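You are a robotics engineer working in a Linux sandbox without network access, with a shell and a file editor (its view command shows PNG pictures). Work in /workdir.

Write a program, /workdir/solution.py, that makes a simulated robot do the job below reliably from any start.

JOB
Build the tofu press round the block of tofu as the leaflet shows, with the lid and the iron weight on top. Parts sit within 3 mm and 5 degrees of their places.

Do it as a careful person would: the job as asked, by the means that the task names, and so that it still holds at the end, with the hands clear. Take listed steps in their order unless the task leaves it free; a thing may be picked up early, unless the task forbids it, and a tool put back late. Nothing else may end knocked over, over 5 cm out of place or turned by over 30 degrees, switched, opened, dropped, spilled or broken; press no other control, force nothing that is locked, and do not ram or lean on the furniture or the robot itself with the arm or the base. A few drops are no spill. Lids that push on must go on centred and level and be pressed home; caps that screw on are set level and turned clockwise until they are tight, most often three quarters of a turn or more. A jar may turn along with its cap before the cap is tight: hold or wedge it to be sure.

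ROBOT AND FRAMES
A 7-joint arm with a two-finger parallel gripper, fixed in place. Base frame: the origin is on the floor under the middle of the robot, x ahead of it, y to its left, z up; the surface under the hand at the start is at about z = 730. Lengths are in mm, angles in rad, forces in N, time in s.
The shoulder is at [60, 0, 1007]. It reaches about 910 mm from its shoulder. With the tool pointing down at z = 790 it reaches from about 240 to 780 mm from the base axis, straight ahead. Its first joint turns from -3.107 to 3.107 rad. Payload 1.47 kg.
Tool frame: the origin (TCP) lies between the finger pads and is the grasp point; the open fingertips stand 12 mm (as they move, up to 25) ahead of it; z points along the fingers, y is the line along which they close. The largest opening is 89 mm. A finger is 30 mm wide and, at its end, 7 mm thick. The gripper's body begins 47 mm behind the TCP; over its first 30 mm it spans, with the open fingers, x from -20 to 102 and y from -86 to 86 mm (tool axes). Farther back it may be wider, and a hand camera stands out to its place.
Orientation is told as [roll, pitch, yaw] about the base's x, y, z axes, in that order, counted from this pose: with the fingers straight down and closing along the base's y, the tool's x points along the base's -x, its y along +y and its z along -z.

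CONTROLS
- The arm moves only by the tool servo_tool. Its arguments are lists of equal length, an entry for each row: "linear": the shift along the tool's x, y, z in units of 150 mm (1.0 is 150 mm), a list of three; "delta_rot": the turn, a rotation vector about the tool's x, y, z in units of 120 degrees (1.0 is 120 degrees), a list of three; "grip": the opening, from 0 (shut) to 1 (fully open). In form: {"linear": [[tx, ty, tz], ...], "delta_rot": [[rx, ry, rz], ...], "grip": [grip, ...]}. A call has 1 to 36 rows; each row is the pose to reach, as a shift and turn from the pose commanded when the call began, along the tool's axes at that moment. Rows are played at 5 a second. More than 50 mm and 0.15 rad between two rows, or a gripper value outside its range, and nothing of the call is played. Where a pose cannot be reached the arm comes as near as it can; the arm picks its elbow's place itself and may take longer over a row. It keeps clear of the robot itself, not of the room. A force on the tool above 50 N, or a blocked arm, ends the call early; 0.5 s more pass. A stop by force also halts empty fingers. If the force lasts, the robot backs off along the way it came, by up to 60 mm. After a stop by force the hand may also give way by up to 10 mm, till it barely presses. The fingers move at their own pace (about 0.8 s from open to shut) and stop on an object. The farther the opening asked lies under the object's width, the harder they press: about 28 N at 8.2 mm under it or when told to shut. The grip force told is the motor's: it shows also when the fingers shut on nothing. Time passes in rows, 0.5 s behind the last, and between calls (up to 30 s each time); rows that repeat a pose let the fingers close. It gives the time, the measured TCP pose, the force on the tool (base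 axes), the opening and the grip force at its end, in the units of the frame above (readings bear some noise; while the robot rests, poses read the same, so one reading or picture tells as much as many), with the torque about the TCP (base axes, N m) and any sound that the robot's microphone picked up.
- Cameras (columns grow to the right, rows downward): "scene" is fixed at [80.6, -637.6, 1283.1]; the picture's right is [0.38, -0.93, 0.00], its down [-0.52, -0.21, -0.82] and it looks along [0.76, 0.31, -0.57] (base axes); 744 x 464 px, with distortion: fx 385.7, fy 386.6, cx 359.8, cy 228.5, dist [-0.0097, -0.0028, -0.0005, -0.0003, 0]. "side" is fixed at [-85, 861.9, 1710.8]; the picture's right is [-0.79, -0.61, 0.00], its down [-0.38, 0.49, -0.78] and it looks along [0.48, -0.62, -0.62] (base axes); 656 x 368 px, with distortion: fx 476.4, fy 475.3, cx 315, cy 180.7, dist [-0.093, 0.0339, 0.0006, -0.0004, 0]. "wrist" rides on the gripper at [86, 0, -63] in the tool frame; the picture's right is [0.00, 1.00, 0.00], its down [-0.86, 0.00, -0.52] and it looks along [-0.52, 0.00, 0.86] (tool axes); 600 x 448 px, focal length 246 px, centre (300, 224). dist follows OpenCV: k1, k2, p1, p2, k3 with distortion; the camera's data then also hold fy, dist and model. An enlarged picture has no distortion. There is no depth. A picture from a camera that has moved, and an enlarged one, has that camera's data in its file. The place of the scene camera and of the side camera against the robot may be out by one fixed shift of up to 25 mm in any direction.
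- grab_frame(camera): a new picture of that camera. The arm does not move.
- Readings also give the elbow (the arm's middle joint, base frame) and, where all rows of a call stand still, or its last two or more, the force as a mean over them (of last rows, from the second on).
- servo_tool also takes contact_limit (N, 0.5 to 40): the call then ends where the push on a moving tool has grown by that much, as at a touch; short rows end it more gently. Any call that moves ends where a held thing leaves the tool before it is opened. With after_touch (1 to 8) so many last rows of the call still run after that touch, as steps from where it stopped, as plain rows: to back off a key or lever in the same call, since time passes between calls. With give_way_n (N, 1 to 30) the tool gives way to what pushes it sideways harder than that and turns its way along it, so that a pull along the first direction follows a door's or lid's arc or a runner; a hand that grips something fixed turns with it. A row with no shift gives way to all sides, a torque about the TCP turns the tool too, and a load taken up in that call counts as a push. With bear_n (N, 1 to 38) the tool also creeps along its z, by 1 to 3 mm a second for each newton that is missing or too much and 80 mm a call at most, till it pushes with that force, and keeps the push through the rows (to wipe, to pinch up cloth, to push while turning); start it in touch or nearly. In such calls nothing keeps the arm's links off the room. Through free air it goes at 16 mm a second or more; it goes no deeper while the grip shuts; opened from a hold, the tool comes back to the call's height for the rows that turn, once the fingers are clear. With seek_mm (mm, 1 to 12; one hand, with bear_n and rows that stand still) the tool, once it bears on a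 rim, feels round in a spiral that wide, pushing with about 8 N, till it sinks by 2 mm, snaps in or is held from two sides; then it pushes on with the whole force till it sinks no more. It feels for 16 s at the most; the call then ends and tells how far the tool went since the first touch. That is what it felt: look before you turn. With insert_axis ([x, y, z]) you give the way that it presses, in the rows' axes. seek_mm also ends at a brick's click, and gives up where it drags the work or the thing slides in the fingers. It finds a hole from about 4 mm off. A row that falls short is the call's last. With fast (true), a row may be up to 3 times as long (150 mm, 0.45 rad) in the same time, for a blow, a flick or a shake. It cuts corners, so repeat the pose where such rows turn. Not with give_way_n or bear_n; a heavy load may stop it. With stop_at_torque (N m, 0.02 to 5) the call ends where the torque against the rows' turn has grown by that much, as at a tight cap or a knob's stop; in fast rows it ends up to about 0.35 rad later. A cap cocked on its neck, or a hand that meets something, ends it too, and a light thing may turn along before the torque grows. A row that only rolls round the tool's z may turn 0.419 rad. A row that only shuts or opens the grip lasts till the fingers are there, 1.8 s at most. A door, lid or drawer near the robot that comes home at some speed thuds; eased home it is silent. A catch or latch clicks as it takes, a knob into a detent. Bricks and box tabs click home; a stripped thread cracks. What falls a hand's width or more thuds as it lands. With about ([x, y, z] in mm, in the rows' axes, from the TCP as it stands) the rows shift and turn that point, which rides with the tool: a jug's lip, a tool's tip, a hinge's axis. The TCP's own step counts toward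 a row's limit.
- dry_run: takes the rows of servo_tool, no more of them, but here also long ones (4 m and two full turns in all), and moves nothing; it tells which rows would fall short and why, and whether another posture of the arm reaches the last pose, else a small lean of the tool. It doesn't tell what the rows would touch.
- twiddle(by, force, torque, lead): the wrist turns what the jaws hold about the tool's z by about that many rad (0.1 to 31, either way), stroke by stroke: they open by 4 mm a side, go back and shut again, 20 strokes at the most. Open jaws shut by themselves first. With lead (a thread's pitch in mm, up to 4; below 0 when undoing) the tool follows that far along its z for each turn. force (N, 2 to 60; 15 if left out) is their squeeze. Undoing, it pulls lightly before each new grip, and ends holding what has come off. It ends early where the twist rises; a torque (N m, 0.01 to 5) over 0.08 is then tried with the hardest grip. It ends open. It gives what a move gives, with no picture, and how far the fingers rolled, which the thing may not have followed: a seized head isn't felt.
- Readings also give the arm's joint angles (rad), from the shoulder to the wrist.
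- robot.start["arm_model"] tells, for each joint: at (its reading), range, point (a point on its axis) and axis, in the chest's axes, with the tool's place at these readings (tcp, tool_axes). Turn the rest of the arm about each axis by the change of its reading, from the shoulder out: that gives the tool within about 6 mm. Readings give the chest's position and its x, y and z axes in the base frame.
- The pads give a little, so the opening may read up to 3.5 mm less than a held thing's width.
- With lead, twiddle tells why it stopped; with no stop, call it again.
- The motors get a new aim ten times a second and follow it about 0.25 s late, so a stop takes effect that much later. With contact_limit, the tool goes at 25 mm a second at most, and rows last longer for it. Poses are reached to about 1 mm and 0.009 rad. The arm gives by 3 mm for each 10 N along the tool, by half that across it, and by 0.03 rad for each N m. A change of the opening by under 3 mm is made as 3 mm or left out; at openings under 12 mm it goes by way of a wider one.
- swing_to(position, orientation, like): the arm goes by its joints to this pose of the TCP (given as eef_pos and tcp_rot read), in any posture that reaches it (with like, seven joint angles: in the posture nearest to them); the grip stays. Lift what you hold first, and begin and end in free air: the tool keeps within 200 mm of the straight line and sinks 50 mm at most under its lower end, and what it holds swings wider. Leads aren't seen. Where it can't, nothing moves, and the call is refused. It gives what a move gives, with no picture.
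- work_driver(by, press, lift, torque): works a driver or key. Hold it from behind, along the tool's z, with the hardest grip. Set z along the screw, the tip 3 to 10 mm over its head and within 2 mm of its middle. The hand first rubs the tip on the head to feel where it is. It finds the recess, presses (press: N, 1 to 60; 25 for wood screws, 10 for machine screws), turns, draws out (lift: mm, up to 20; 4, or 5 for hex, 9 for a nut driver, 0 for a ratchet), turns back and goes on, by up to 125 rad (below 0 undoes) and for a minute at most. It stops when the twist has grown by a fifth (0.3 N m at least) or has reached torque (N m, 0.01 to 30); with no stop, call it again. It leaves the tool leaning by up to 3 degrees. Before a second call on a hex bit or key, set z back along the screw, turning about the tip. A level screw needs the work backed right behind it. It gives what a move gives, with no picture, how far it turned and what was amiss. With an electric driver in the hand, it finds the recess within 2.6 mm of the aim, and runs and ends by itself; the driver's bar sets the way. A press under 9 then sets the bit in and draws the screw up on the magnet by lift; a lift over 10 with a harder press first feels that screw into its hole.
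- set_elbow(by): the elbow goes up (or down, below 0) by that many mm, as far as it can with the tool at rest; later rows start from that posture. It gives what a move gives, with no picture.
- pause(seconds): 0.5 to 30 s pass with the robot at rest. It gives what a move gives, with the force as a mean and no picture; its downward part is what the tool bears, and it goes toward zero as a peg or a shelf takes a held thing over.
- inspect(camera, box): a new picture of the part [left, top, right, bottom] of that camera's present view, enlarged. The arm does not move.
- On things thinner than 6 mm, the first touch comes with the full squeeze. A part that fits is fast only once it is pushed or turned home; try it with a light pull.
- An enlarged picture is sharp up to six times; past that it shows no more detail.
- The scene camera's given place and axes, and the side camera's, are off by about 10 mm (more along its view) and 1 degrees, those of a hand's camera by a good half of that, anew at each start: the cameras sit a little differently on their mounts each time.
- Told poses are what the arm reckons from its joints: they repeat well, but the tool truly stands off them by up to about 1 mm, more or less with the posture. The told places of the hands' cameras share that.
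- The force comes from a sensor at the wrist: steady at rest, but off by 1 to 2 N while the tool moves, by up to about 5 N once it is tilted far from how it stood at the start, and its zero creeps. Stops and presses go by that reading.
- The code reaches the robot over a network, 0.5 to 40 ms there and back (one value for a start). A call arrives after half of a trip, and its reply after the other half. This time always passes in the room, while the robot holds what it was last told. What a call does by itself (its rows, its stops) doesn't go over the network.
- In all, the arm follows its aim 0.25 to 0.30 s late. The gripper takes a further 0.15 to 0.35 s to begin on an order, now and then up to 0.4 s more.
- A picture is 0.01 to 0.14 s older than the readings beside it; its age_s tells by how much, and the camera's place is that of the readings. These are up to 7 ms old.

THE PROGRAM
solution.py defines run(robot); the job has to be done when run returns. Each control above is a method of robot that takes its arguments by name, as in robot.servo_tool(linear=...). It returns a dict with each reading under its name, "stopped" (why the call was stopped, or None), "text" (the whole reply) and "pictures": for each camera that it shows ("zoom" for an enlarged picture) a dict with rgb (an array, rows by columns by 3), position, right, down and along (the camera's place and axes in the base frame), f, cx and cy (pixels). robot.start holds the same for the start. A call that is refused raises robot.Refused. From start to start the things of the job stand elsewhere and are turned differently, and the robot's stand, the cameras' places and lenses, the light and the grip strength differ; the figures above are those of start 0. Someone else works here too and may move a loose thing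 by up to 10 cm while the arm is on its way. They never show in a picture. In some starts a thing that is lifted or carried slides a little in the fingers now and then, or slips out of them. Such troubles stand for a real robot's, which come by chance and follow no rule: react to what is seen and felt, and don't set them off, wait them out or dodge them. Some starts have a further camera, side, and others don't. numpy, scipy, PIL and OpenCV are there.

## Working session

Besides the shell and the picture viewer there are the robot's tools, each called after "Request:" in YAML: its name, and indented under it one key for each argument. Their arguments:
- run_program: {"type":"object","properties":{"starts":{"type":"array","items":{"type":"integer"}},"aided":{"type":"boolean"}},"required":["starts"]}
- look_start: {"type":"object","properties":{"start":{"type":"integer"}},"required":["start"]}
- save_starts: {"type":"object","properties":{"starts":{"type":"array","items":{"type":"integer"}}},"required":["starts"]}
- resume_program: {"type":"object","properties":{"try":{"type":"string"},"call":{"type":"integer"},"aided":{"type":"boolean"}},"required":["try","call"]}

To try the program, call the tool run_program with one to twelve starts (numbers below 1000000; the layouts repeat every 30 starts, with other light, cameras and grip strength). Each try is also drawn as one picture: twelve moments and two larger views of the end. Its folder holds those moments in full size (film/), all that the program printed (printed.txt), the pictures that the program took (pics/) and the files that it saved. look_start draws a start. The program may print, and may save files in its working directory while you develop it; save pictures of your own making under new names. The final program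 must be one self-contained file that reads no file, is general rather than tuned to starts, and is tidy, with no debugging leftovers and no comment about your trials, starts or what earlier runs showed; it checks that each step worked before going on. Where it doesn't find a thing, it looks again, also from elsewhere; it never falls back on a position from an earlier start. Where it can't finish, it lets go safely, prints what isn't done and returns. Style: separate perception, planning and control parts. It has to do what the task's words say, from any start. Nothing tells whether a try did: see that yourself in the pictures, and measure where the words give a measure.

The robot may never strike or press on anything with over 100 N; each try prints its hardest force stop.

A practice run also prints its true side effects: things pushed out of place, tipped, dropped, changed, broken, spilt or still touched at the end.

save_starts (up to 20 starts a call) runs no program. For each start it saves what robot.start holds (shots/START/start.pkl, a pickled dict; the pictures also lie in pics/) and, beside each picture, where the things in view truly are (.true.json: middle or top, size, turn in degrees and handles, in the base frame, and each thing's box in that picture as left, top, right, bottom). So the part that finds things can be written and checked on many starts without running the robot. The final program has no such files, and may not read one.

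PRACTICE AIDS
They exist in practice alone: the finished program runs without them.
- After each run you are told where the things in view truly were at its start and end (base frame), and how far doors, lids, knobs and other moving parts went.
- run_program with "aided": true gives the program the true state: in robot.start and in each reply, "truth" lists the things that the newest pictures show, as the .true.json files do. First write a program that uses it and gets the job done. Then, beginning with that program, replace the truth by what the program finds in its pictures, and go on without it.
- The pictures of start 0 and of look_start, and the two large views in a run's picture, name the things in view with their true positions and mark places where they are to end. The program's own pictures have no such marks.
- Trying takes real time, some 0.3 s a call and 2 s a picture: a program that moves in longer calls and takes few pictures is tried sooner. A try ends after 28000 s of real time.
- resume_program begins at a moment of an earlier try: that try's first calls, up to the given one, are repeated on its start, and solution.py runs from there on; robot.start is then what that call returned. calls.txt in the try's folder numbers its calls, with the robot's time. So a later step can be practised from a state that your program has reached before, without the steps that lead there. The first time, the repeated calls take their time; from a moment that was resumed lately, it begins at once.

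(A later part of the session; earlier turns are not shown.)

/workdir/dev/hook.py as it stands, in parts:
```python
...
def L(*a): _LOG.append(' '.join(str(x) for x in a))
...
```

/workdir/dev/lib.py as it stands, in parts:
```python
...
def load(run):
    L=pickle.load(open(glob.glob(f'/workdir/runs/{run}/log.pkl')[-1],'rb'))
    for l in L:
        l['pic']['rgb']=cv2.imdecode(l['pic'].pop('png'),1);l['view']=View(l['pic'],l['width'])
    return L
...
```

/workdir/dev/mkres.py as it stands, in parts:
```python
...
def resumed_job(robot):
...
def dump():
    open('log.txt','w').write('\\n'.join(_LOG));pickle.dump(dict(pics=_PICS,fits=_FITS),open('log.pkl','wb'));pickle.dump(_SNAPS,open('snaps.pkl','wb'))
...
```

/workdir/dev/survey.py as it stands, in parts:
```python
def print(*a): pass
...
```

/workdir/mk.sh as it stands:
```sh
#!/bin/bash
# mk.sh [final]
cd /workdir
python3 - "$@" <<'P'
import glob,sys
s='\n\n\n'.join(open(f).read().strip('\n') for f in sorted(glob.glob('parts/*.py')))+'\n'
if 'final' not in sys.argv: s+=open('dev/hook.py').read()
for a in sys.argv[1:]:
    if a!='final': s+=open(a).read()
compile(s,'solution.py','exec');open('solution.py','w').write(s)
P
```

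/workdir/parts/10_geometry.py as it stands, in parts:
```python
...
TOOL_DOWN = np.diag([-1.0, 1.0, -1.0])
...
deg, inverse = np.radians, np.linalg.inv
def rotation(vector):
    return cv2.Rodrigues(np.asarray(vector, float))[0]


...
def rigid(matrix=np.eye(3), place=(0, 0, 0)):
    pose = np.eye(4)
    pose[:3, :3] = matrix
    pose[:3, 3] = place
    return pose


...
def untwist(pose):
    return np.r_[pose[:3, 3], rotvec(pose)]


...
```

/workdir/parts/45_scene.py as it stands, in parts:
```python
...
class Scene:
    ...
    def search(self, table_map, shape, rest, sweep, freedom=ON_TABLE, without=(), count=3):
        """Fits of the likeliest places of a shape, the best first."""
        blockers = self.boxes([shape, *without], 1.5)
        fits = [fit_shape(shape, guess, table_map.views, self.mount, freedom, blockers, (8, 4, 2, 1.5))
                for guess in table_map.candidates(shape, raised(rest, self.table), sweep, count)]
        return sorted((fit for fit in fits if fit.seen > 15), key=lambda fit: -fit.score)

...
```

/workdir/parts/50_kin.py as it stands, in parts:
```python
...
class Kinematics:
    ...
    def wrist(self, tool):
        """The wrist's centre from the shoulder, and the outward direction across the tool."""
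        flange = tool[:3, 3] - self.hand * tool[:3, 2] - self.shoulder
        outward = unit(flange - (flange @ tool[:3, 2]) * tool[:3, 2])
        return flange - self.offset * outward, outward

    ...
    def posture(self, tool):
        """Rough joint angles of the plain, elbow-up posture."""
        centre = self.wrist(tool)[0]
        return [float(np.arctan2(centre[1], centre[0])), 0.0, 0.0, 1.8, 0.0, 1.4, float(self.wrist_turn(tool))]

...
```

```bash
cd /workdir; ./sm 043_start46 | head -50; ./sm 042_start49 044_start68 045_start70 | head -70
```

```text
== 043_start46
> take_stock short board
> views_round short board
  HOME forget_knocked long board True (-0.0 0.0 -1.6 | -0.6 -0.0 -0.4)
  HOME forget_knocked long board True (-0.0 0.6 -1.3 | -0.2 -0.1 -0.2)
  HOME forget_knocked short board True (0.9 0.2 -0.6 | -0.2 -0.2 -0.4)
> take short board rest w9.0 grasp (-63.8 0.0 -56.0 | -0.0 -90.0 -0.0) spare 158 [571.0 256.0 765.6]
> set_down short board
> take_stock short board
> views_round short board
  HOME forget_knocked long board True (-0.2 -0.0 -1.5 | 0.2 -0.1 -0.6)
  HOME forget_knocked long board True (-0.1 -0.7 -1.6 | 0.0 -0.0 -0.8)
> take short board rest w19.6 grasp (-51.2 24.7 -36.4 | -31.3 -31.3 -85.9) spare 19 [333.2 -237.1 733.3]
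! Trouble in take the short board is not between the fingers
> take_stock short board
> views_round short board
  HOME forget_knocked long board True (-1.6 -0.4 -1.5 | 0.3 -0.0 -0.4)
  HOME forget_knocked long board True (-1.3 -0.6 -1.5 | 0.2 -0.2 -0.7)
> views_round short board
> take short board rest w19.6 grasp (51.2 24.7 -36.4 | -31.3 -31.3 -85.9) spare 18 [333.0 -236.8 732.7]
! Trouble in take there is no clear way
> take_stock short board
> views_round short board
  HOME forget_knocked long board True (-0.6 -0.3 -0.9 | 0.0 -0.0 -0.6)
  HOME forget_knocked long board True (-0.4 -0.3 -1.2 | -0.0 -0.0 -0.6)
> views_round short board
> take short board rest w19.6 grasp (-51.2 24.7 -36.4 | -31.3 -31.3 -85.9) spare 19 [333.0 -236.8 733.2]
! Trouble in take the fingers met something on their way to the short board
> take_stock short board
> views_round short board
> take_stock short board
> views_round short board
> survey short board
! Trouble in survey a move was refused (row 6 steps farther than a row can; nothing moved)
> take_stock short board
> views_round short board
> survey short board
! Trouble in survey a move was refused (row 6 steps farther than a row can; nothing moved)
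> take_stock short board
> views_round short board
> survey short board
! Trouble in survey a move was refused (row 6 steps farther than a row can; nothing moved)
> take_stock short board
> views_round short board
> survey short board
! Trouble in survey a move was refused (row 6 steps farther than a row can; nothing moved)
> take_stock short board
> views_round short board
> survey short board
! Trouble in survey a move was refused (row 6 steps farther than a row can; nothing moved)
== 042_start49
> take_stock short board
> views_round short board
  HOME forget_knocked long board True (-0.6 0.0 -0.9 | 0.0 -0.3 0.0)
  HOME forget_knocked long board True (-0.3 -0.1 -0.8 | -0.4 0.1 -0.0)
  HOME forget_knocked short board True (-0.1 0.7 -0.3 | -0.2 0.0 0.4)
   #18 r26 {'bear_n': 3.5} t417.4 pos [438.  151.1 763.2] F [1.5 0.3 2.3] w 0.0 gf 22.2  
> take_stock short board
> views_round short board
  HOME forget_knocked long board True (-0.6 -0.1 -1.1 | -0.2 -0.1 -0.0)
  HOME forget_knocked long board True (-0.3 -0.2 -1.0 | -0.6 -0.2 0.0)
  HOME forget_knocked short board True (-0.0 0.8 -0.5 | -0.0 0.0 0.5)
> take short board rest w70.0 grasp (0.0 15.6 -35.0 | 0.0 127.2 127.2) spare 134 [458.6 122.4 732.5]
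> set_down short board
> take short board rest w19.6 grasp (51.2 24.7 -36.4 | -31.3 -31.3 -85.9) spare 121 [329.6 -372.5 733.9]
> set_down short board
> take short board insert w9.0 grasp (0.0 0.0 9.3 | 0.0 0.0 0.0) spare 219 [360.0 -390.0 799.4]
  HOME seat short board True (-0.2 0.3 0.1 | -0.1 0.0 0.1)
> take lid insert w18.0 grasp (-0.5 0.9 46.8 | -10.4 6.0 119.6) spare 22 [751.5 -279.3 739.6]
  HOME seat lid True (-0.2 -0.1 0.1 | -0.1 -0.0 -0.2)
> take ring weight insert w56.0 grasp (0.0 0.0 -1.4 | 0.0 0.0 150.0) spare 73 [616.0 -340.0 756.2]
  HOME seat ring weight True (0.0 -0.1 -0.7 | -0.1 -0.2 0.0)
> views_round ring weight
== 044_start68
> take_stock ring weight
> views_round ring weight
  HOME forget_knocked long board True (0.1 -0.2 -1.0 | 0.8 0.1 0.3)
  HOME forget_knocked long board True (0.1 0.5 -1.6 | 1.0 -0.0 0.1)
  HOME forget_knocked short board True (-1.0 -0.5 -0.9 | -0.0 -0.1 0.0)
  HOME forget_knocked short board True (-1.8 0.2 -0.0 | 0.9 0.1 -0.2)
> take ring weight rest w30.0 grasp (21.6 21.6 -15.0 | -84.9 35.1 -35.1) spare 57 [826.5 -117.9 754.8]
> set_down ring weight
   #22 r36  t591.5 pos [301.7 479.2 890.7] F [ 0.3 -0.3 -0.9] w 0.0 gf 20.9 stopped in row 36: the held thing left the tool; the commanded pose is now
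! Trouble in set_down the ring weight slipped out of the fingers
> take_stock ring weight
> views_round ring weight
  HOME forget_knocked long board True (-2.0 -2.5 -2.5 | 0.3 0.1 -0.8)
  HOME forget_knocked long board True (-2.2 -1.0 -1.0 | -0.2 -0.4 -0.4)
  HOME forget_knocked short board True (-1.0 1.2 -0.4 | -0.4 0.0 0.5)
> take ring weight insert w56.0 grasp (0.0 0.0 -1.4 | -0.0 -0.0 -120.0) spare 219 [266.5 450.2 757.2]
  HOME seat ring weight True (-0.4 0.2 0.4 | 0.3 0.0 0.0)
> views_round ring weight
== 045_start70
> take_stock lid
> views_round lid
  HOME forget_knocked long board True (0.1 0.2 -0.8 | 0.6 0.2 0.0)
  HOME forget_knocked long board True (-0.1 0.1 -0.9 | 0.1 0.2 -0.0)
  HOME forget_knocked short board True (-0.2 0.1 -0.6 | 0.5 0.1 -0.3)
  HOME forget_knocked short board True (-0.6 0.2 -0.6 | 0.2 0.2 -0.1)
  HOME adopt lid False (-8.3 -9.2 21.3 | 0.1 -0.0 -1.7)
> take lid insert w18.0 grasp (0.0 0.0 45.0 | 0.0 0.0 90.0) spare 213 [551.1 49.6 837.0]
  HOME seat lid True (-0.5 -0.0 0.7 | 0.1 -0.1 0.1)
> take ring weight insert w56.0 grasp (0.0 0.0 -1.4 | 0.0 0.0 165.0) spare 18 [349.5 -49.2 758.8]
  HOME seat ring weight True (0.0 0.4 -0.5 | -0.0 0.0 -0.0)
> views_round ring weight
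```

```bash
cd /workdir && ./cl 043_start46 30 135 f | grep -vE "forget_moved|fit_seated|HOME|TRUTH (groo|firm|long|pres|iron|blue|board)" | cut -c1-190 | head -150
```

```text
 #31 r7 cl3.0 t473.1 pos [ 420.4 -235.1 838.4] F [0.5 0.2 1.6] w 8.8 gf 28.2 
 #32 r21 cl2.0 t477.9 pos [ 421. -235.8 822.6] F [ 0. -0.2 1.3] w 9.1 gf 27.7 
 #33 r2 t478.8 pos [ 420.9 -235.9 822.7] F [-0.5 -0.8 0.7] w 9.1 gf 28.0 
 #34 r2 t480.4 pos [ 420.9 -235.8 822.7] F [-0.3 -0.6 0.1] w 32.8 gf 0.0 
 #35 r9 cl8.0 t482.8 pos [ 427.4 -215.9 844.5] F [-0.1 -0.7 0. ] w 32.8 gf 0.1 
 #36 r4 t484.1 pos [ 427.2 -215.4 888.7] F [-0.1 -0.7 -0.1] w 32.8 gf 0.0 
> take_stock short board
> views_round short board
 #37 r6 t485.9 pos [ 426.6 -215.6 949.7] F [-0.1 -0.6 0.2] w 32.8 gf 0.0 
 #38 r18 t490.0 pos [ 324.6 -253.4 1032.1] F [ 0.2 -0.6 0.1] w 14.0 gf 0.1 
 TRUTH short mould board [358.0, -261.0, 734.0] -134.0 tilt 90
 #41 r15 t494.8 pos [ 339.7 -249.4 1032.3] F [ 0.2 -0.5 0.2] w 14.0 gf 0.0 
 #44 r15 t499.6 pos [ 338.6 -234.7 1032. ] F [ 0.3 -0.7 0.2] w 14.0 gf 0.1 
 fit108 search short board sc 0.75 n 392 [333.35 -237.18 733.11] yaw -133.99 tilt 90.22 d (1.56 -0.26 -0.13 | 0.22 -0.04 -0.22)
 fit114 search short board sc 0.75 n 392 [333.32 -237.20 733.10] yaw -133.96 tilt 90.22 d (1.60 -20.27 -0.12 | 0.22 -0.00 -0.18)
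 fit120 search short board sc 0.75 n 414 [333.30 -237.12 733.02] yaw -133.98 tilt 90.37 d (1.56 0.63 1.96 | -19.63 -0.06 -0.15)
 fit126 search short board sc 0.77 n 414 [333.36 -237.20 733.50] yaw -133.97 tilt 89.65 d (1.58 -22.79 -6.20 | 19.65 0.02 -0.19)
 fit138 track short board sc 0.52 n 446 [383.61 -285.73 732.69] yaw 46.00 tilt 90.63 d (-2.41 -9.81 -0.12 | 6.08 -1.36 3.98)
 fit139 track short board sc 0.75 n 414 [333.28 -237.15 733.20] yaw 46.04 tilt 90.05 d (-1.00 2.61 -0.31 | 5.40 1.35 -3.93)
 fit140 track short board sc 0.05 n 194 [321.38 -536.70 808.35] yaw 1.27 tilt 47.70 d (-1.00 -18.97 2.80 | -9.63 -2.36 6.85)
 fit141 track short board sc 0.17 n 244 [308.82 -512.94 722.70] yaw 0.25 tilt 129.37 d (7.71 77.77 -5.54 | -5.92 7.90 -13.02)
 fit142 track short board sc 0.10 n 202 [466.04 -482.77 758.22] yaw -175.42 tilt 155.29 d (5.69 0.10 2.57 | 0.27 3.62 -3.01)
 fit143 track short board sc 0.08 n 214 [466.78 -510.69 823.62] yaw -174.85 tilt 25.91 d (-4.03 -1.91 -2.14 | -0.95 -3.48 3.68)
 fit144 track short board sc 0.75 n 414 [333.29 -237.16 733.35] yaw -133.95 tilt 89.87 d (0.03 0.25 0.06 | -0.35 0.04 0.03)
 fit145 track short board sc 0.53 n 428 [383.68 -285.80 732.92] yaw -133.98 tilt 90.19 d (0.03 0.46 -0.02 | -0.41 -0.01 0.02)
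SNAP 46
 #47 r15 t510.7 pos [549.8 69.5 942.6] F [ 0.7 -0.1 0. ] w 14.0 gf 0.0 
 fit149 track_press press sc 0.81 n 560 [532.63 133.55 755.16] yaw 14.43 tilt 0.08 d (0.13 -0.26 -0.00 | 0.07 -0.04 -0.12) true [532.0, 133.0, 743.0] 14.0 top 756.0
 fit150 track_slab slab sc 0.94 n 40 [532.64 133.62 755.17] yaw 14.48 tilt 0.01 d (0.02 0.07 0.02 | 0.00 -0.01 0.05) true [532.0, 133.0, 743.0] 14.0 top 756.0
 fit151 tofu_miss tofu sc 0.96 n 76 [532.73 133.90 802.05] yaw 14.80 tilt 0.11 d (0.01 0.05 -1.11 | 0.00 -0.05 0.08) true [533.0, 134.0, 780.0] 15.0 top 804.0
 TOFU [0.1 0.29 0. ] [1. 1.]
> take short board rest w19.6 grasp (-51.20 24.76 -36.42 | -31.30 -31.30 -85.99)(0.00 0.00 0.00 | 0.00 0.00 0.00) spare 19 [333.29 -237.16 733.35] yaw -133.95 tilt 89.87
 #50 r27 t527.1 pos [ 337.1 -153.4 840. ] F [ 0.4 -0.2 -0.1] w 22.1 gf 0.0 
 fit152 track short board sc 0.93 n 166 [334.55 -237.08 731.66] yaw -133.98 tilt 90.15 d (-0.93 -1.69 -0.87 | 0.28 -0.03 0.60)
 #53 r5 t529.1 pos [ 337.2 -153.2 839.9] F [ 0.3 -0.2 -0.2] w 22.1 gf 0.0 
 fit153 track short board sc 0.93 n 166 [334.56 -237.08 731.60] yaw -133.98 tilt 90.18 d (-0.00 -0.06 0.00 | 0.02 -0.01 0.03)
 fit154 track short board sc 0.93 n 332 [334.56 -237.08 731.63] yaw -133.98 tilt 90.17 d (-0.00 0.03 0.00 | -0.01 0.00 -0.02)
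 #56 r6 t531.2 pos [ 337.2 -153.2 839.9] F [ 0.2 -0.3 -0.1] w 22.1 gf 0.1 
 fit155 track short board sc 0.93 n 166 [334.57 -237.08 731.59] yaw -133.99 tilt 90.19 d (-0.01 -0.04 -0.01 | 0.02 -0.01 0.03)
 fit156 track short board sc 0.93 n 497 [334.56 -237.08 731.62] yaw -133.99 tilt 90.17 d (0.01 0.03 0.01 | -0.02 0.00 -0.03)
 #59 r28 cl3.0 t533.5 pos [ 337.7 -154.1 838.9] F [ 0.2 -0.2 -0.1] w 22.1 gf 0.1 
 #60 r2 t534.8 pos [ 337.7 -154.1 838.9] F [ 0.3 -0.3 -0.1] w 0.0 gf 22.4 
! Trouble in take the short board is not between the fingers
> recover short board
 #61 r2 t536.4 pos [ 337.6 -154.1 838.9] F [ 0.4 -0.4 -0.2] w 22.1 gf 0.0 
 #62 r11 cl10.0 t537.5 pos [ 335.6 -152. 842.3] F [ 0.3 -0.3 -0.2] w 22.1 gf 0.0 
> take_stock short board
> views_round short board
 #63 r9 t539.1 pos [ 335.2 -152.3 892.7] F [ 0.1 -0.6 -0.5] w 22.1 gf 0.0 
 #64 r17 t543.1 pos [ 329.6 -247.6 1031.5] F [-0.1 -0.6 -0.2] w 14.0 gf 0.0 
 #67 r15 t547.9 pos [ 344.9 -244. 1032.3] F [ 0.3 -0.6 -0.2] w 14.0 gf 0.1 
 #70 r15 t551.5 pos [ 344.2 -234.1 1030.8] F [ 0.6 -0.5 0. ] w 14.0 gf 0.1 
 fit157 track short board sc 0.81 n 404 [333.00 -236.84 732.77] yaw -133.96 tilt 89.92 d (0.92 1.14 1.28 | -0.25 0.03 -0.33)
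SNAP 72
 #73 r18 t554.1 pos [ 362.2 -205.2 1021.2] F [ 0.4 -0.7 -0.1] w 14.0 gf 0.1 
 fit161 track_press press sc 0.57 n 3 [532.37 133.67 754.87] yaw 14.51 tilt 0.00 d (-0.25 0.12 -0.30 | -0.00 0.01 0.04) true [532.0, 133.0, 743.0] 14.0 top 756.0
 fit162 track_slab slab sc 0.57 n 3 [532.36 133.70 754.88] yaw 14.53 tilt 0.00 d (0.00 0.03 0.00 | -0.00 0.00 0.01) true [532.0, 133.0, 743.0] 14.0 top 756.0
 fit163 tofu_miss tofu sc 0.00 n 0 [532.47 133.96 802.87] yaw 14.84 tilt 0.01 d (0.00 0.00 0.00 | 0.00 -0.00 -0.00) true [533.0, 134.0, 780.0] 15.0 top 804.0
 fit164 tofu_miss tofu sc 0.00 n 0 [532.37 133.67 802.87] yaw 14.51 tilt 0.00 d (0.00 -0.00 0.00 | -0.00 0.00 0.00) true [533.0, 134.0, 780.0] 15.0 top 804.0
 fit165 tofu_miss tofu sc 0.00 n 0 [522.69 131.17 802.87] yaw 14.51 tilt 0.00 d (0.00 -0.00 0.00 | -0.00 0.00 0.00) true [533.0, 134.0, 780.0] 15.0 top 804.0
 fit166 tofu_miss tofu sc 0.00 n 0 [542.05 136.18 802.87] yaw 14.51 tilt 0.00 d (0.00 0.00 0.00 | -0.00 0.00 0.00) true [533.0, 134.0, 780.0] 15.0 top 804.0
 fit167 tofu_miss tofu sc 0.00 n 0 [513.01 128.66 802.87] yaw 14.51 tilt 0.00 d (0.00 -0.00 0.00 | -0.00 0.00 0.00) true [533.0, 134.0, 780.0] 15.0 top 804.0
 fit168 tofu_miss tofu sc 0.00 n 0 [551.73 138.69 802.87] yaw 14.51 tilt 0.00 d (-0.00 -0.00 0.00 | -0.00 0.00 0.00) true [533.0, 134.0, 780.0] 15.0 top 804.0
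 fit169 tofu_miss tofu sc 0.00 n 0 [503.33 126.15 802.87] yaw 14.51 tilt 0.00 d (0.00 0.00 0.00 | -0.00 0.00 0.00)
 fit170 tofu_miss tofu sc 0.00 n 0 [561.41 141.19 802.87] yaw 14.51 tilt 0.00 d (-0.00 -0.00 0.00 | -0.00 0.00 0.00)
 TOFU None [1. 1.]
> views_round short board
 #76 r15 t559.0 pos [530.2 140.2 965.3] F [ 0.3 -0.6 0.1] w 14.0 gf 0.0 
 #79 r15 t563.8 pos [525.3 131.7 965.5] F [ 0.7 -0.5 -0.1] w 14.0 gf 0.1 
 #82 r15 t567.2 pos [526.8 128.5 964. ] F [ 0.7 -0.5 0.2] w 14.0 gf 0.2 
 fit171 track_press press sc 0.67 n 1504 [532.14 133.39 755.42] yaw 14.43 tilt 0.26 d (-0.29 -0.22 0.55 | -0.25 0.09 -0.08)
 fit172 track_slab slab sc 0.80 n 115 [532.12 133.33 754.81] yaw 14.50 tilt 0.01 d (-0.04 -0.04 -0.61 | 0.00 -0.01 0.06)
 fit173 tofu_miss tofu sc 0.71 n 167 [531.75 133.98 801.61] yaw 14.72 tilt 0.29 d (-0.47 0.22 -1.81 | -0.04 -0.10 -0.04)
 fit174 tofu_miss tofu sc 0.72 n 167 [531.57 133.89 801.40] yaw 14.71 tilt 0.11 d (-0.39 0.68 -1.41 | -0.03 -0.10 0.21)
 fit175 tofu_miss tofu sc 0.23 n 171 [522.70 131.55 801.64] yaw 14.82 tilt 0.03 d (0.44 0.63 -1.17 | -0.03 0.00 0.32)
 fit176 tofu_miss tofu sc 0.16 n 140 [539.02 135.84 801.68] yaw 14.80 tilt 0.03 d (-2.68 0.71 -1.13 | -0.04 0.01 0.30)
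 fit177 tofu_miss tofu sc 0.36 n 183 [511.17 128.45 801.74] yaw 14.89 tilt 0.04 d (-1.50 0.52 -1.07 | -0.02 0.04 0.40)
 fit178 tofu_miss tofu sc 0.17 n 152 [549.98 138.73 801.73] yaw 14.79 tilt 0.04 d (-1.35 0.75 -1.08 | -0.03 -0.03 0.29)
 fit179 tofu_miss tofu sc 0.32 n 189 [503.09 126.28 801.72] yaw 15.00 tilt 0.03 d (0.14 0.44 -1.09 | -0.02 0.02 0.50)
 fit180 tofu_miss tofu sc 0.38 n 162 [560.06 141.39 801.76] yaw 14.64 tilt 0.05 d (-0.92 0.81 -1.05 | -0.03 -0.03 0.15)
 TOFU [-0.54 0.56 0. ] [1. 1.]
> take short board rest w19.6 grasp (51.20 24.76 -36.42 | -31.30 -31.30 -85.99)(0.00 0.00 0.00 | 0.00 0.00 0.00) spare 18 [333.00 -236.84 732.77] yaw -133.96 tilt 89.92
! Trouble in take there is no clear way
> recover short board
 #85 r11 cl10.0 t577.0 pos [524.7 129.6 973.2] F [ 0.5 -0.6 -0.3] w 22.1 gf 0.0 
> take_stock short board
> views_round short board
 #86 r27 t583.0 pos [ 338.1 -227.7 1029.4] F [ 0.7 -0.4 -0.2] w 14.0 gf 0.2 
 #87 r2 t583.9 pos [ 327.4 -247.4 1032.8] F [ 0.2 -0.2 -0.6] w 14.0 gf 0.1 
 #90 r15 t588.7 pos [ 343.3 -243.7 1032.8] F [ 0.7 -0.7 0. ] w 14.0 gf 0.0 
 #93 r15 t592.3 pos [ 341.9 -233.7 1030.8] F [ 0.4 -0.5 0.1] w 14.0 gf 0.1 
 fit181 track short board sc 0.79 n 409 [333.03 -236.82 733.25] yaw -133.95 tilt 90.10 d (-0.03 0.48 -0.00 | 0.17 0.00 -0.05)
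SNAP 95
 #96 r18 t595.0 pos [ 360.1 -204.6 1021.9] F [ 0.3 -0.5 -0.3] w 14.0 gf 0.0 
 fit185 track_press press sc 0.54 n 3 [532.22 133.69 754.90] yaw 14.43 tilt 0.00 d (0.19 0.32 0.10 | -0.00 0.01 -0.06) true [532.0, 133.0, 743.0] 14.0 top 756.0
 fit186 track_slab slab sc 0.55 n 3 [532.21 133.73 754.91] yaw 14.44 tilt 0.00 d (-0.00 0.04 0.01 | -0.00 0.00 0.00) true [532.0, 133.0, 743.0] 14.0 top 756.0
 fit187 tofu_miss tofu sc 0.00 n 0 [531.68 134.25 802.90] yaw 14.65 tilt 0.01 d (-0.00 0.00 0.00 | -0.00 -0.00 0.00) true [533.0, 134.0, 780.0] 15.0 top 804.0
 fit188 tofu_miss tofu sc 0.00 n 0 [532.23 133.69 802.90] yaw 14.43 tilt 0.00 d (0.00 0.00 0.00 | -0.00 -0.00 0.00) true [533.0, 134.0, 780.0] 15.0 top 804.0
 fit189 tofu_miss tofu sc 0.00 n 0 [522.54 131.20 802.90] yaw 14.43 tilt 0.00 d (0.00 0.00 0.00 | -0.00 -0.00 0.00) true [533.0, 134.0, 780.0] 15.0 top 804.0
 fit190 tofu_miss tofu sc 0.00 n 0 [541.91 136.18 802.90] yaw 14.43 tilt 0.00 d (-0.00 0.00 0.00 | -0.00 -0.00 0.00) true [533.0, 134.0, 780.0] 15.0 top 804.0
 fit191 tofu_miss tofu sc 0.00 n 0 [512.86 128.71 802.90] yaw 14.43 tilt 0.00 d (0.00 0.00 0.00 | -0.00 -0.00 0.00) true [533.0, 134.0, 780.0] 15.0 top 804.0
 fit192 tofu_miss tofu sc 0.00 n 0 [551.59 138.68 802.90] yaw 14.43 tilt 0.00 d (0.00 0.00 0.00 | -0.00 -0.00 0.00) true [533.0, 134.0, 780.0] 15.0 top 804.0
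 fit193 tofu_miss tofu sc 0.00 n 0 [503.17 126.21 802.90] yaw 14.43 tilt 0.00 d (0.00 0.00 0.00 | -0.00 -0.00 0.00)
 fit194 tofu_miss tofu sc 0.00 n 0 [561.28 141.17 802.90] yaw 14.43 tilt 0.00 d (-0.00 0.00 0.00 | -0.00 -0.00 0.00)
 TOFU None [1. 1.]
> views_round short board
 #99 r15 t599.9 pos [531.2 139.8 965.9] F [ 0.1 -1. 0.1] w 14.0 gf 0.0 
 #102 r15 t604.7 pos [526.9 130.7 966.1] F [ 0.4 -0.7 -0.1] w 14.0 gf 0.1 
 #105 r15 t608.2 pos [528.2 128.4 964.8] F [ 0.6 -0.8 -0.2] w 14.0 gf 0.1 
 fit195 track_press press sc 0.69 n 1493 [532.10 133.49 754.97] yaw 14.52 tilt 0.08 d (-0.17 -0.17 0.07 | -0.08 -0.02 0.09)
 fit196 track_slab slab sc 0.79 n 115 [532.07 133.43 754.77] yaw 14.51 tilt 0.02 d (-0.05 -0.05 -0.20 | 0.01 -0.01 -0.01)
 fit197 tofu_miss tofu sc 0.73 n 165 [531.59 134.13 801.55] yaw 14.71 tilt 0.13 d (0.07 0.02 -1.42 | -0.03 -0.05 -0.03)
 fit198 tofu_miss tofu sc 0.72 n 165 [531.64 134.10 801.57] yaw 14.72 tilt 0.05 d (-0.24 0.76 -1.21 | -0.03 -0.03 0.21)
 fit199 tofu_miss tofu sc 0.38 n 165 [525.31 132.46 801.65] yaw 14.75 tilt 0.04 d (3.23 0.76 -1.12 | -0.05 -0.00 0.24)
 fit200 tofu_miss tofu sc 0.16 n 136 [540.17 136.38 801.64] yaw 14.81 tilt 0.03 d (-1.40 0.83 -1.13 | -0.04 0.00 0.30)
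 fit201 tofu_miss tofu sc 0.35 n 183 [511.69 128.79 801.71] yaw 14.91 tilt 0.03 d (-0.88 0.62 -1.05 | -0.04 0.03 0.40)
 fit202 tofu_miss tofu sc 0.18 n 152 [549.54 138.82 801.72] yaw 14.71 tilt 0.03 d (-1.73 0.84 -1.06 | -0.03 -0.01 0.19)
 fit203 tofu_miss tofu sc 0.32 n 192 [503.17 126.54 801.71] yaw 14.92 tilt 0.03 d (0.31 0.58 -1.06 | -0.03 0.03 0.40)
 fit204 tofu_miss tofu sc 0.38 n 164 [560.17 141.68 801.70] yaw 14.73 tilt 0.05 d (-0.71 0.95 -1.08 | -0.04 -0.03 0.21)
 TOFU [-0.47 0.72 0. ] [1. 1.]
> take short board rest w19.6 grasp (-51.20 24.76 -36.42 | -31.30 -31.30 -85.99)(0.00 0.00 0.00 | 0.00 0.00 0.00) spare 19 [333.03 -236.82 733.25] yaw -133.95 tilt 90.10
 #108 r19 t621.0 pos [390.9 -73.3 875.2] F [ 0.6 -0.4 -0.2] w 22.1 gf 0.1 
 fit205 track short board sc 0.81 n 186 [334.54 -240.35 728.21] yaw -134.54 tilt 89.64 d (1.48 -5.04 -3.53 | -0.46 -0.59 1.33)
 #111 r23 t627.1 pos [ 370.5 -202. 915.1] F [ 0.5 -0.3 -0.4] w 22.1 gf 0.1 
 fit206 track short board sc 0.95 n 119 [334.48 -237.63 732.19] yaw -134.00 tilt 90.64 d (-1.79 4.01 1.98 | 1.00 0.54 -1.14)
 fit207 track short board sc 0.90 n 309 [334.44 -237.70 730.99] yaw -134.00 tilt 90.57 d (0.07 -1.20 -0.01 | -0.07 0.00 0.00)
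 #114 r7 t631.0 pos [ 386.4 -216.3 767.1] F [ 0.5 -0.2 -0.5] w 22.1 gf 0.0 
 fit208 track short board sc 0.90 n 117 [334.43 -237.02 731.90] yaw -133.86 tilt 90.21 d (-0.49 0.92 0.47 | -0.35 0.14 -0.18)
 fit209 track short board sc 0.88 n 423 [334.48 -237.44 731.53] yaw -133.99 tilt 90.21 d (0.27 -0.37 -0.32 | -0.01 -0.14 0.01)
 #117 r6 cl3.0 t633.3 pos [ 386.6 -216.6 766.9] F [ 0.6 -0.1 0.3] w 22.1 gf 0.1 TOUCH2 
! Trouble in take the fingers met something on their way to the short board
> recover short board
 #118 r10 cl10.0 t635.9 pos [ 364.8 -195.2 792.3] F [ 0.4 -0.4 -0.4] w 22.1 gf 0.0 
> take_stock short board
> views_round short board
 #119 r14 t637.6 pos [ 364.7 -195.2 827. ] F [ 0.5 -0.4 -0.7] w 22.1 gf 0.1 
 #120 r16 t639.3 pos [ 365.1 -195.4 828.1] F [ 0.4 -0.5 -0.5] w 14.0 gf 0.1 
 #123 r11 t641.6 pos [ 365.1 -195.4 828. ] F [ 0.4 -0.6 -0.3] w 14.0 gf 0.1 
 #126 r19 t643.9 pos [ 365.1 -195.4 828. ] F [ 0.3 -0.5 -0.2] w 14.0 gf 0.0 
 fit210 track short board sc 0.90 n 398 [335.88 -238.28 731.61] yaw -133.84 tilt 90.29 d (-0.37 0.07 -1.59 | 0.08 0.16 0.39)
SNAP 128
 #129 r5 t646.0 pos [ 365.1 -195.4 828. ] F [ 0.3 -0.6 -0.3] w 14.0 gf 0.2 
 #130 r27 t647.2 pos [ 365.1 -195.4 828. ] F [ 0.4 -0.4 -0.3] w 14.0 gf 0.0 
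 fit214 track_press press sc 0.00 n 0 [532.07 133.43 754.77] yaw 14.51 tilt 0.02 d (0.00 -0.00 0.00 | -0.00 -0.00 -0.00) true [532.0, 133.0, 743.0] 14.0 top 756.0
> take_stock short board
> views_round short board
 #133 r11 t649.3 pos [ 365.1 -195.4 828. ] F [ 0.4 -0.6 -0.4] w 14.0 gf 0.0 
 #134 r16 t650.4 pos [ 367.2 -190.4 831.9] F [ 0.2 -0.4 -0.3] w 14.0 gf 0.1 
```

View /workdir/runs/043_start46/film.png

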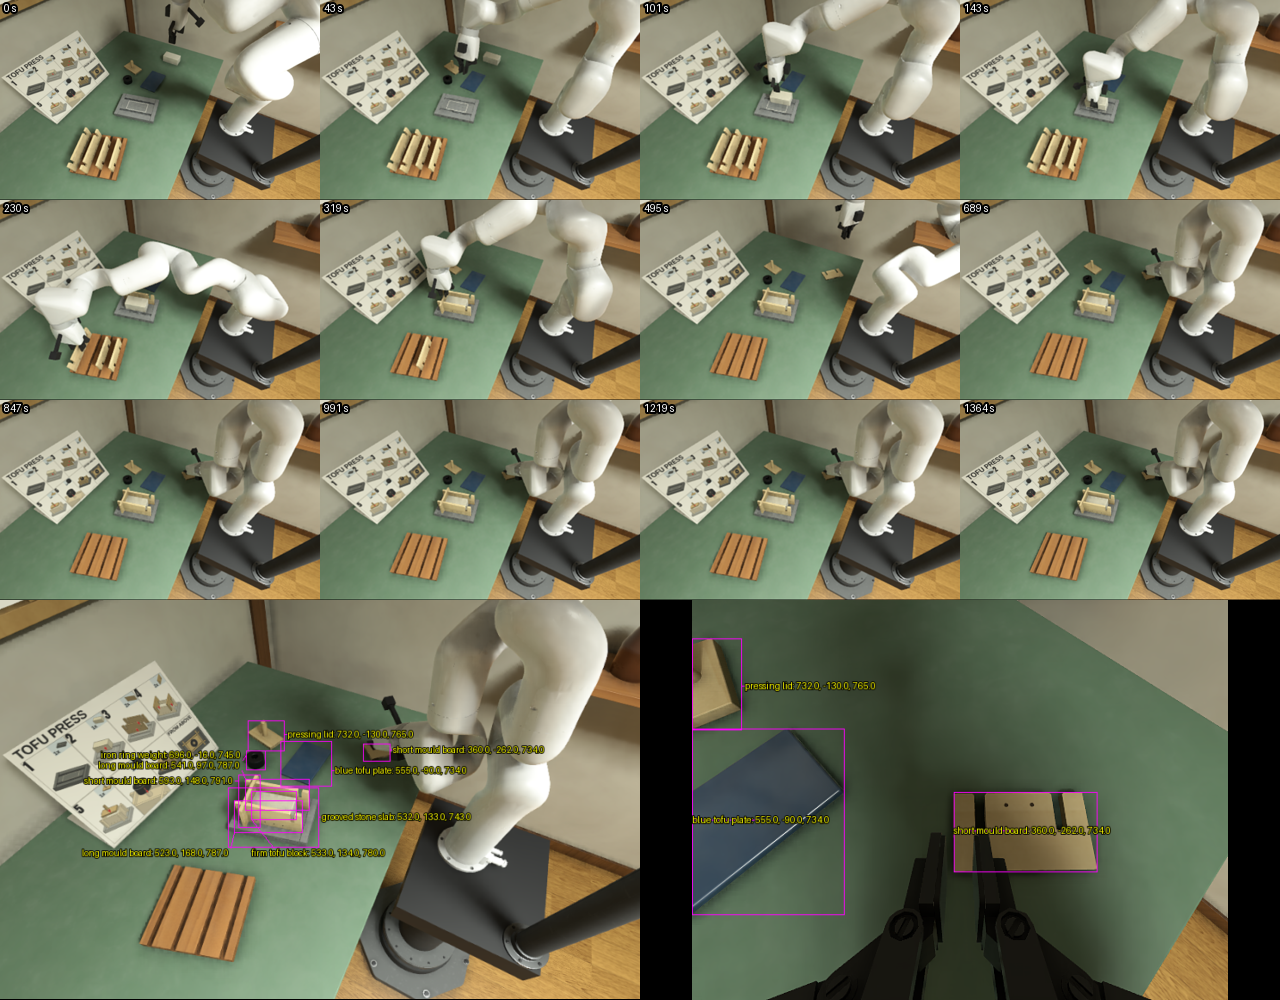

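```bash
cd /workdir && ls runs/043_start46; sed -n '300,312p;362,380p' runs/043_start46/calls.txt | cut -c1-400; python3 - <<'E'
import pickle,numpy as np
S=pickle.load(open('/workdir/runs/043_start46/snaps.pkl','rb'))[0][1]
for k,v in S['model'].items(): print(k,np.round(v,3).tolist() if not isinstance(v,str) else v)
E
grep -E "#(50|53|73|96|108|111|114|119|120|123) " runs/043_start46/log.txt | cut -c1-220
```

```text
calls.txt
film
film.png
log.pkl
log.txt
pics
printed.txt
snaps.pkl
solution.py
300 496.0 s pause
301 496.0 s grab_frame
302 499.6 s servo_tool
303 500.8 s pause
304 500.8 s grab_frame
305 510.7 s servo_tool
306 511.9 s pause
307 511.9 s inspect
308 527.1 s servo_tool
309 528.3 s pause
310 528.3 s inspect
311 529.1 s servo_tool
312 530.3 s pause
362 606.0 s grab_frame
363 608.2 s servo_tool
364 609.4 s pause
365 609.4 s grab_frame
366 621.0 s servo_tool
367 622.2 s pause
368 622.2 s inspect
369 627.1 s servo_tool
370 628.3 s pause
371 628.3 s inspect
372 631.0 s servo_tool
373 632.2 s pause
374 632.2 s inspect
375 633.3 s servo_tool
376 635.9 s servo_tool
377 637.6 s servo_tool
378 639.3 s servo_tool
379 640.5 s pause
380 640.5 s grab_frame
at [-1.772, -0.746, 1.05, 2.001, 0.63, 1.571, 2.274]
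range [[-3.054, 3.054], [-2.025, 2.059], [-3.054, 3.054], [-0.052, 3.159], [-3.054, 3.054], [-1.658, 3.107], [-3.054, 3.054]]
point [[60.0, 0.0, 0.0], [60.0, 0.0, 0.0], [99.7, 195.0, 215.1], [140.5, 167.1, 232.8], [397.8, -63.5, 295.7], [397.8, -63.5, 295.7], [447.2, -121.3, 198.8]]
axis [[0.0, 0.0, 1.0], [0.98, -0.2, 0.0], [0.136, 0.665, 0.734], [0.614, 0.525, -0.589], [0.65, -0.76, 0.001], [0.76, 0.65, -0.0], [0.0, -0.001, -1.0]]
   #50 servo rows 27  t527.1 pos [ 337.1 -153.4  840. ] F [ 0.4 -0.2 -0.1] w 22.1 gf 0.0   err (2.92 -11.76 -3.10 | 4.27 -1.26 -3.88)
   #53 servo rows 5  t529.1 pos [ 337.2 -153.2  839.9] F [ 0.3 -0.2 -0.2] w 22.1 gf 0.0   err (4.51 -9.88 -75.06 | 4.94 -1.63 -3.50)
   #73 servo rows 18  t554.1 pos [ 362.2 -205.2 1021.2] F [ 0.4 -0.7 -0.1] w 14.0 gf 0.1   err (-190.79 -250.32 -132.36 | -13.31 -10.70 88.32)
   #96 servo rows 18  t595.0 pos [ 360.1 -204.6 1021.9] F [ 0.3 -0.5 -0.3] w 14.0 gf 0.0   err (-189.27 -251.76 -133.12 | -13.41 -11.02 88.05)
   #108 servo rows 19  t621.0 pos [390.9 -73.3 875.2] F [ 0.6 -0.4 -0.2] w 22.1 gf 0.1   err (20.09 -106.18 -38.57 | 19.34 -14.66 -21.26)
   #111 servo rows 23  t627.1 pos [ 370.5 -202.   915.1] F [ 0.5 -0.3 -0.4] w 22.1 gf 0.1   err (99.63 3.56 -85.07 | 0.12 0.09 0.14)
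   #114 servo rows 7  t631.0 pos [ 386.4 -216.3  767.1] F [ 0.5 -0.2 -0.5] w 22.1 gf 0.0   err (-0.55 0.26 -0.02 | -0.23 -0.34 0.07)
   #119 servo rows 14  t637.6 pos [ 364.7 -195.2  827. ] F [ 0.5 -0.4 -0.7] w 22.1 gf 0.1   err (-93.99 -0.67 78.06 | 0.25 0.06 -0.22)
   #120 servo rows 16  t639.3 pos [ 365.1 -195.4  828.1] F [ 0.4 -0.5 -0.5] w 14.0 gf 0.1   err (-63.05 -8.91 203.97 | 30.85 43.43 -66.63)
   #123 servo rows 11  t641.6 pos [ 365.1 -195.4  828. ] F [ 0.4 -0.6 -0.3] w 14.0 gf 0.1   err (-12.22 -51.73 204.10 | -4.03 49.94 7.97)Traceback (most recent call last):
  File "<stdin>", line 3, in <module>
    return _wrapfunc(a, 'round', decimals=decimals, out=out)
    return _wrapit(obj, method, *args, **kwds)
    result = getattr(arr, method)(*args, **kwds)
numpy._core._exceptions._UFuncOutputCastingError: Cannot cast ufunc 'multiply' output from dtype('float64') to dtype('bool') with casting rule 'same_kind'
```

```bash
cd /workdir && python3 - <<'E'
import glob,re,numpy as np
for f in sorted(glob.glob('runs/0[3-4]*/log.txt')):
    if '043' in f: continue
    last=''
    for l in open(f):
        if l.startswith('>'): last=l[:30].strip()
        m=re.search(r'#(\d+) servo.*pos (\[[^\]]*\]).* err \((.*)\|(.*)\)',l)
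        if m and 'stopped' not in l and 'bear_n' not in l:
            d=np.linalg.norm(np.array(m[3].split(),float));a=np.linalg.norm(np.array(m[4].split(),float))
            if d>6 or a>2.5: print(f[5:-8],m[1],last,m[2],'%.0f %.0f'%(d,a))
E
```

```text
037_start17 255 > take ring weight insert w56. [ 802.5 -346.7  770.5] 14 0
039_start48 44 > take tofu drag w64.4 grasp ( [ 850.9 -226.7  779.4] 9 0
```

```bash
cd /workdir && python3 dev/mkres.py 043_start46:46 && cat > dev/x1.py <<'E'

def run(robot):
    job=resumed_job(robot);arm=job.arm;K=arm.kinematics
    print(K.upper,K.fore,K.hand,K.offset,K.shoulder,arm.reading.get('joint angles'))
    az=deg(-35);out=rotation(Z*az)@X
    def pose(r,z,lean,spin,side=0):
        return rigid(rotation(Z*az)@rotation(Y*-deg(lean))@rotation(X*deg(side))@rotation(Z*deg(180+spin))@TOOL_DOWN,out*r+Z*z)
    first=True
    for z in (745,860,1000):
      for lean,spin in ((-30,0),(0,0),(0,140),(25,0),(25,140),(45,0),(45,140),(60,0),(60,140)):
        rs=np.arange(620,220,-14);P=[pose(620,1000,0,spin/2)]+[pose(620,950,lean,spin)]+[pose(r,z,lean,spin) for r in rs]
        steps=np.array([untwist(inverse(arm.aim)@p) for p in P])
        try: t=robot.dry_run(linear=(steps[:,:3]/150).tolist(),delta_rot=(steps[:,3:]/deg(120)).tolist(),grip=[.3]*len(P))['text']
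        except robot.Refused as e: t='REF '+str(e)
        if first: print(t);first=False
        import re
        m=re.search(r'[Rr]ows? (\d+)',t);k=int(m[1])-1 if m else None
        L(z,lean,spin,t)
        if m: 
            p=P[k];w=K.wrist(p)[0]+K.shoulder
            print(z,lean,spin,'r %.0f'%np.hypot(*p[:2,3]),'stretch %.0f'%np.linalg.norm(K.wrist(p)[0]),'wr %.0f wz %.0f'%(np.hypot(*w[:2]),w[2]),t[m.start():m.start()+110].replace('\n',' '))
        else: print(z,lean,spin,'ok')
    dump()
E
./mk.sh dev/res_state.py dev/x1.py
```

```text
(no output)
```

Request:
resume_program:
  try: "043_start46"
  call: 304

```text
start 46: the program ran to its end; ended at 501 s after 29 calls; force stops 0; side effects: none; picture: runs/046_start46/film.png
truly, at the start (base frame, mm): grooved stone slab middle [532.0, 133.0, 743.0], turned 14.0 degrees; firm tofu block middle [535.0, -324.0, 754.0], turned 0.0 degrees; long mould board middle [571.0, 433.0, 777.0], turned -71.0 degrees; short mould board middle [473.0, 400.0, 773.0], turned -71.0 degrees; long mould board middle [621.0, 450.0, 777.0], turned -71.0 degrees; short mould board middle [522.0, 417.0, 773.0], turned -71.0 degrees; pressing lid middle [732.0, -130.0, 765.0], turned 165.0 degrees; iron ring weight middle [696.0, -16.0, 745.0], turned -170.0 degrees; blue tofu plate middle [555.0, -90.0, 734.0], turned -90.0 degrees
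truly, at the end (base frame, mm): grooved stone slab middle [532.0, 133.0, 743.0], turned 14.0 degrees; firm tofu block middle [533.0, 134.0, 780.0], turned 15.0 degrees; long mould board middle [541.0, 97.0, 787.0], turned -166.0 degrees; short mould board middle [593.0, 148.0, 791.0], turned -76.0 degrees; long mould board middle [523.0, 168.0, 787.0], turned -166.0 degrees; short mould board middle [395.0, -265.0, 734.0], turned -112.0 degrees; pressing lid middle [732.0, -130.0, 765.0], turned 165.0 degrees; iron ring weight middle [696.0, -16.0, 745.0], turned -170.0 degrees; blue tofu plate middle [555.0, -90.0, 734.0], turned -90.0 degrees
9 wr 153 wz 892 row 23, 24, 25, 26, 27, 28, 29, 30, 31 (row 23: the arm would meet the robot's body; short by 17.0 mm and 0.0 
745 60 0 r 382 stretch 173 wr 205 wz 926 row 20, 21, 22, 23, 24, 25, 26, 27, 28, 29, 30, 31 (row 20: the arm would meet the robot's body; short by 12.0
745 60 140 r 396 stretch 185 wr 218 wz 924 row 19, 20, 21, 22, 23, 24, 25, 26, 27, 28, 29, 30, 31 (row 19: joint 2, 6 at its end (1 is at the shoulder); 
860 -30 0 r 620 stretch 659 wr 678 wz 1202 row 2 (row 2: the arm is stretched; short by 6.0 mm and 0.052 rad; another posture of the arm reaches the last
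860 0 0 ok
860 0 140 r 228 stretch 146 wr 154 wz 1107 row 31 (row 31: the arm would meet the robot's body; short by 6.0 mm and 0.0 rad; another posture of the arm r
860 25 0 r 368 stretch 155 wr 196 wz 1052 row 21, 22, 23, 24, 25, 26, 27, 28, 29, 30, 31 (row 21: the arm would meet the robot's body; short by 6.0 mm a
860 25 140 r 368 stretch 155 wr 196 wz 1052 row 21, 22, 23, 24, 25, 26, 27, 28, 29, 30, 31 (row 21: the arm would meet the robot's body; short by 8.0 mm a
860 45 0 r 354 stretch 83 wr 130 wz 983 row 22, 24, 25, 26, 27, 28, 29, 30, 31 (row 22: the arm would meet the robot's body; short by 14.0 mm and 0.0 
860 45 140 r 382 stretch 110 wr 157 wz 983 row 20, 21, 22, 23, 24, 25, 26, 27, 28, 29, 30, 31 (row 20: the arm would meet the robot's body; short by 15.0
860 60 0 r 396 stretch 128 wr 159 wz 931 row 19, 20, 21, 22, 23, 24, 25, 26, 27, 28, 29, 30, 31 (row 19: the arm would meet the robot's body; short by 
860 60 140 r 410 stretch 140 wr 170 wz 928 row 18, 19, 20, 21, 22, 23, 24, 25, 26, 27, 28, 29, 30, 31 (row 18: the arm would meet the robot's body; short
1000 -30 0 r 620 stretch 659 wr 678 wz 1202 row 2, 3, 4 (row 2: the arm is stretched; short by 6.0 mm and 0.052 rad; another posture of the arm reaches th
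1000 0 0 ok
1000 0 140 ok
1000 25 0 ok
1000 25 140 ok
1000 45 0 r 340 stretch 133 wr 113 wz 1122 row 23, 24, 25, 26, 27, 28, 29, 30, 31 (row 23: the arm would meet the robot's body; short by 6.0 mm and 0.0 r
1000 45 140 r 340 stretch 133 wr 113 wz 1122 row 23, 24, 25, 26, 27, 28, 29, 30, 31 (row 23: the arm would meet the robot's body; short by 6.0 mm and 0.0 r
1000 60 0 r 396 stretch 111 wr 146 wz 1059 row 19, 20, 21, 22, 23, 24, 25, 26, 27, 28, 29, 30, 31 (row 19: the arm would meet the robot's body; short by 
1000 60 140 r 424 stretch 136 wr 174 wz 1059 row 17, 18, 19, 20, 21, 22, 23, 24, 25, 26, 27, 28, 29, 30, 31 (row 17: the arm would meet the robot's body; s
```

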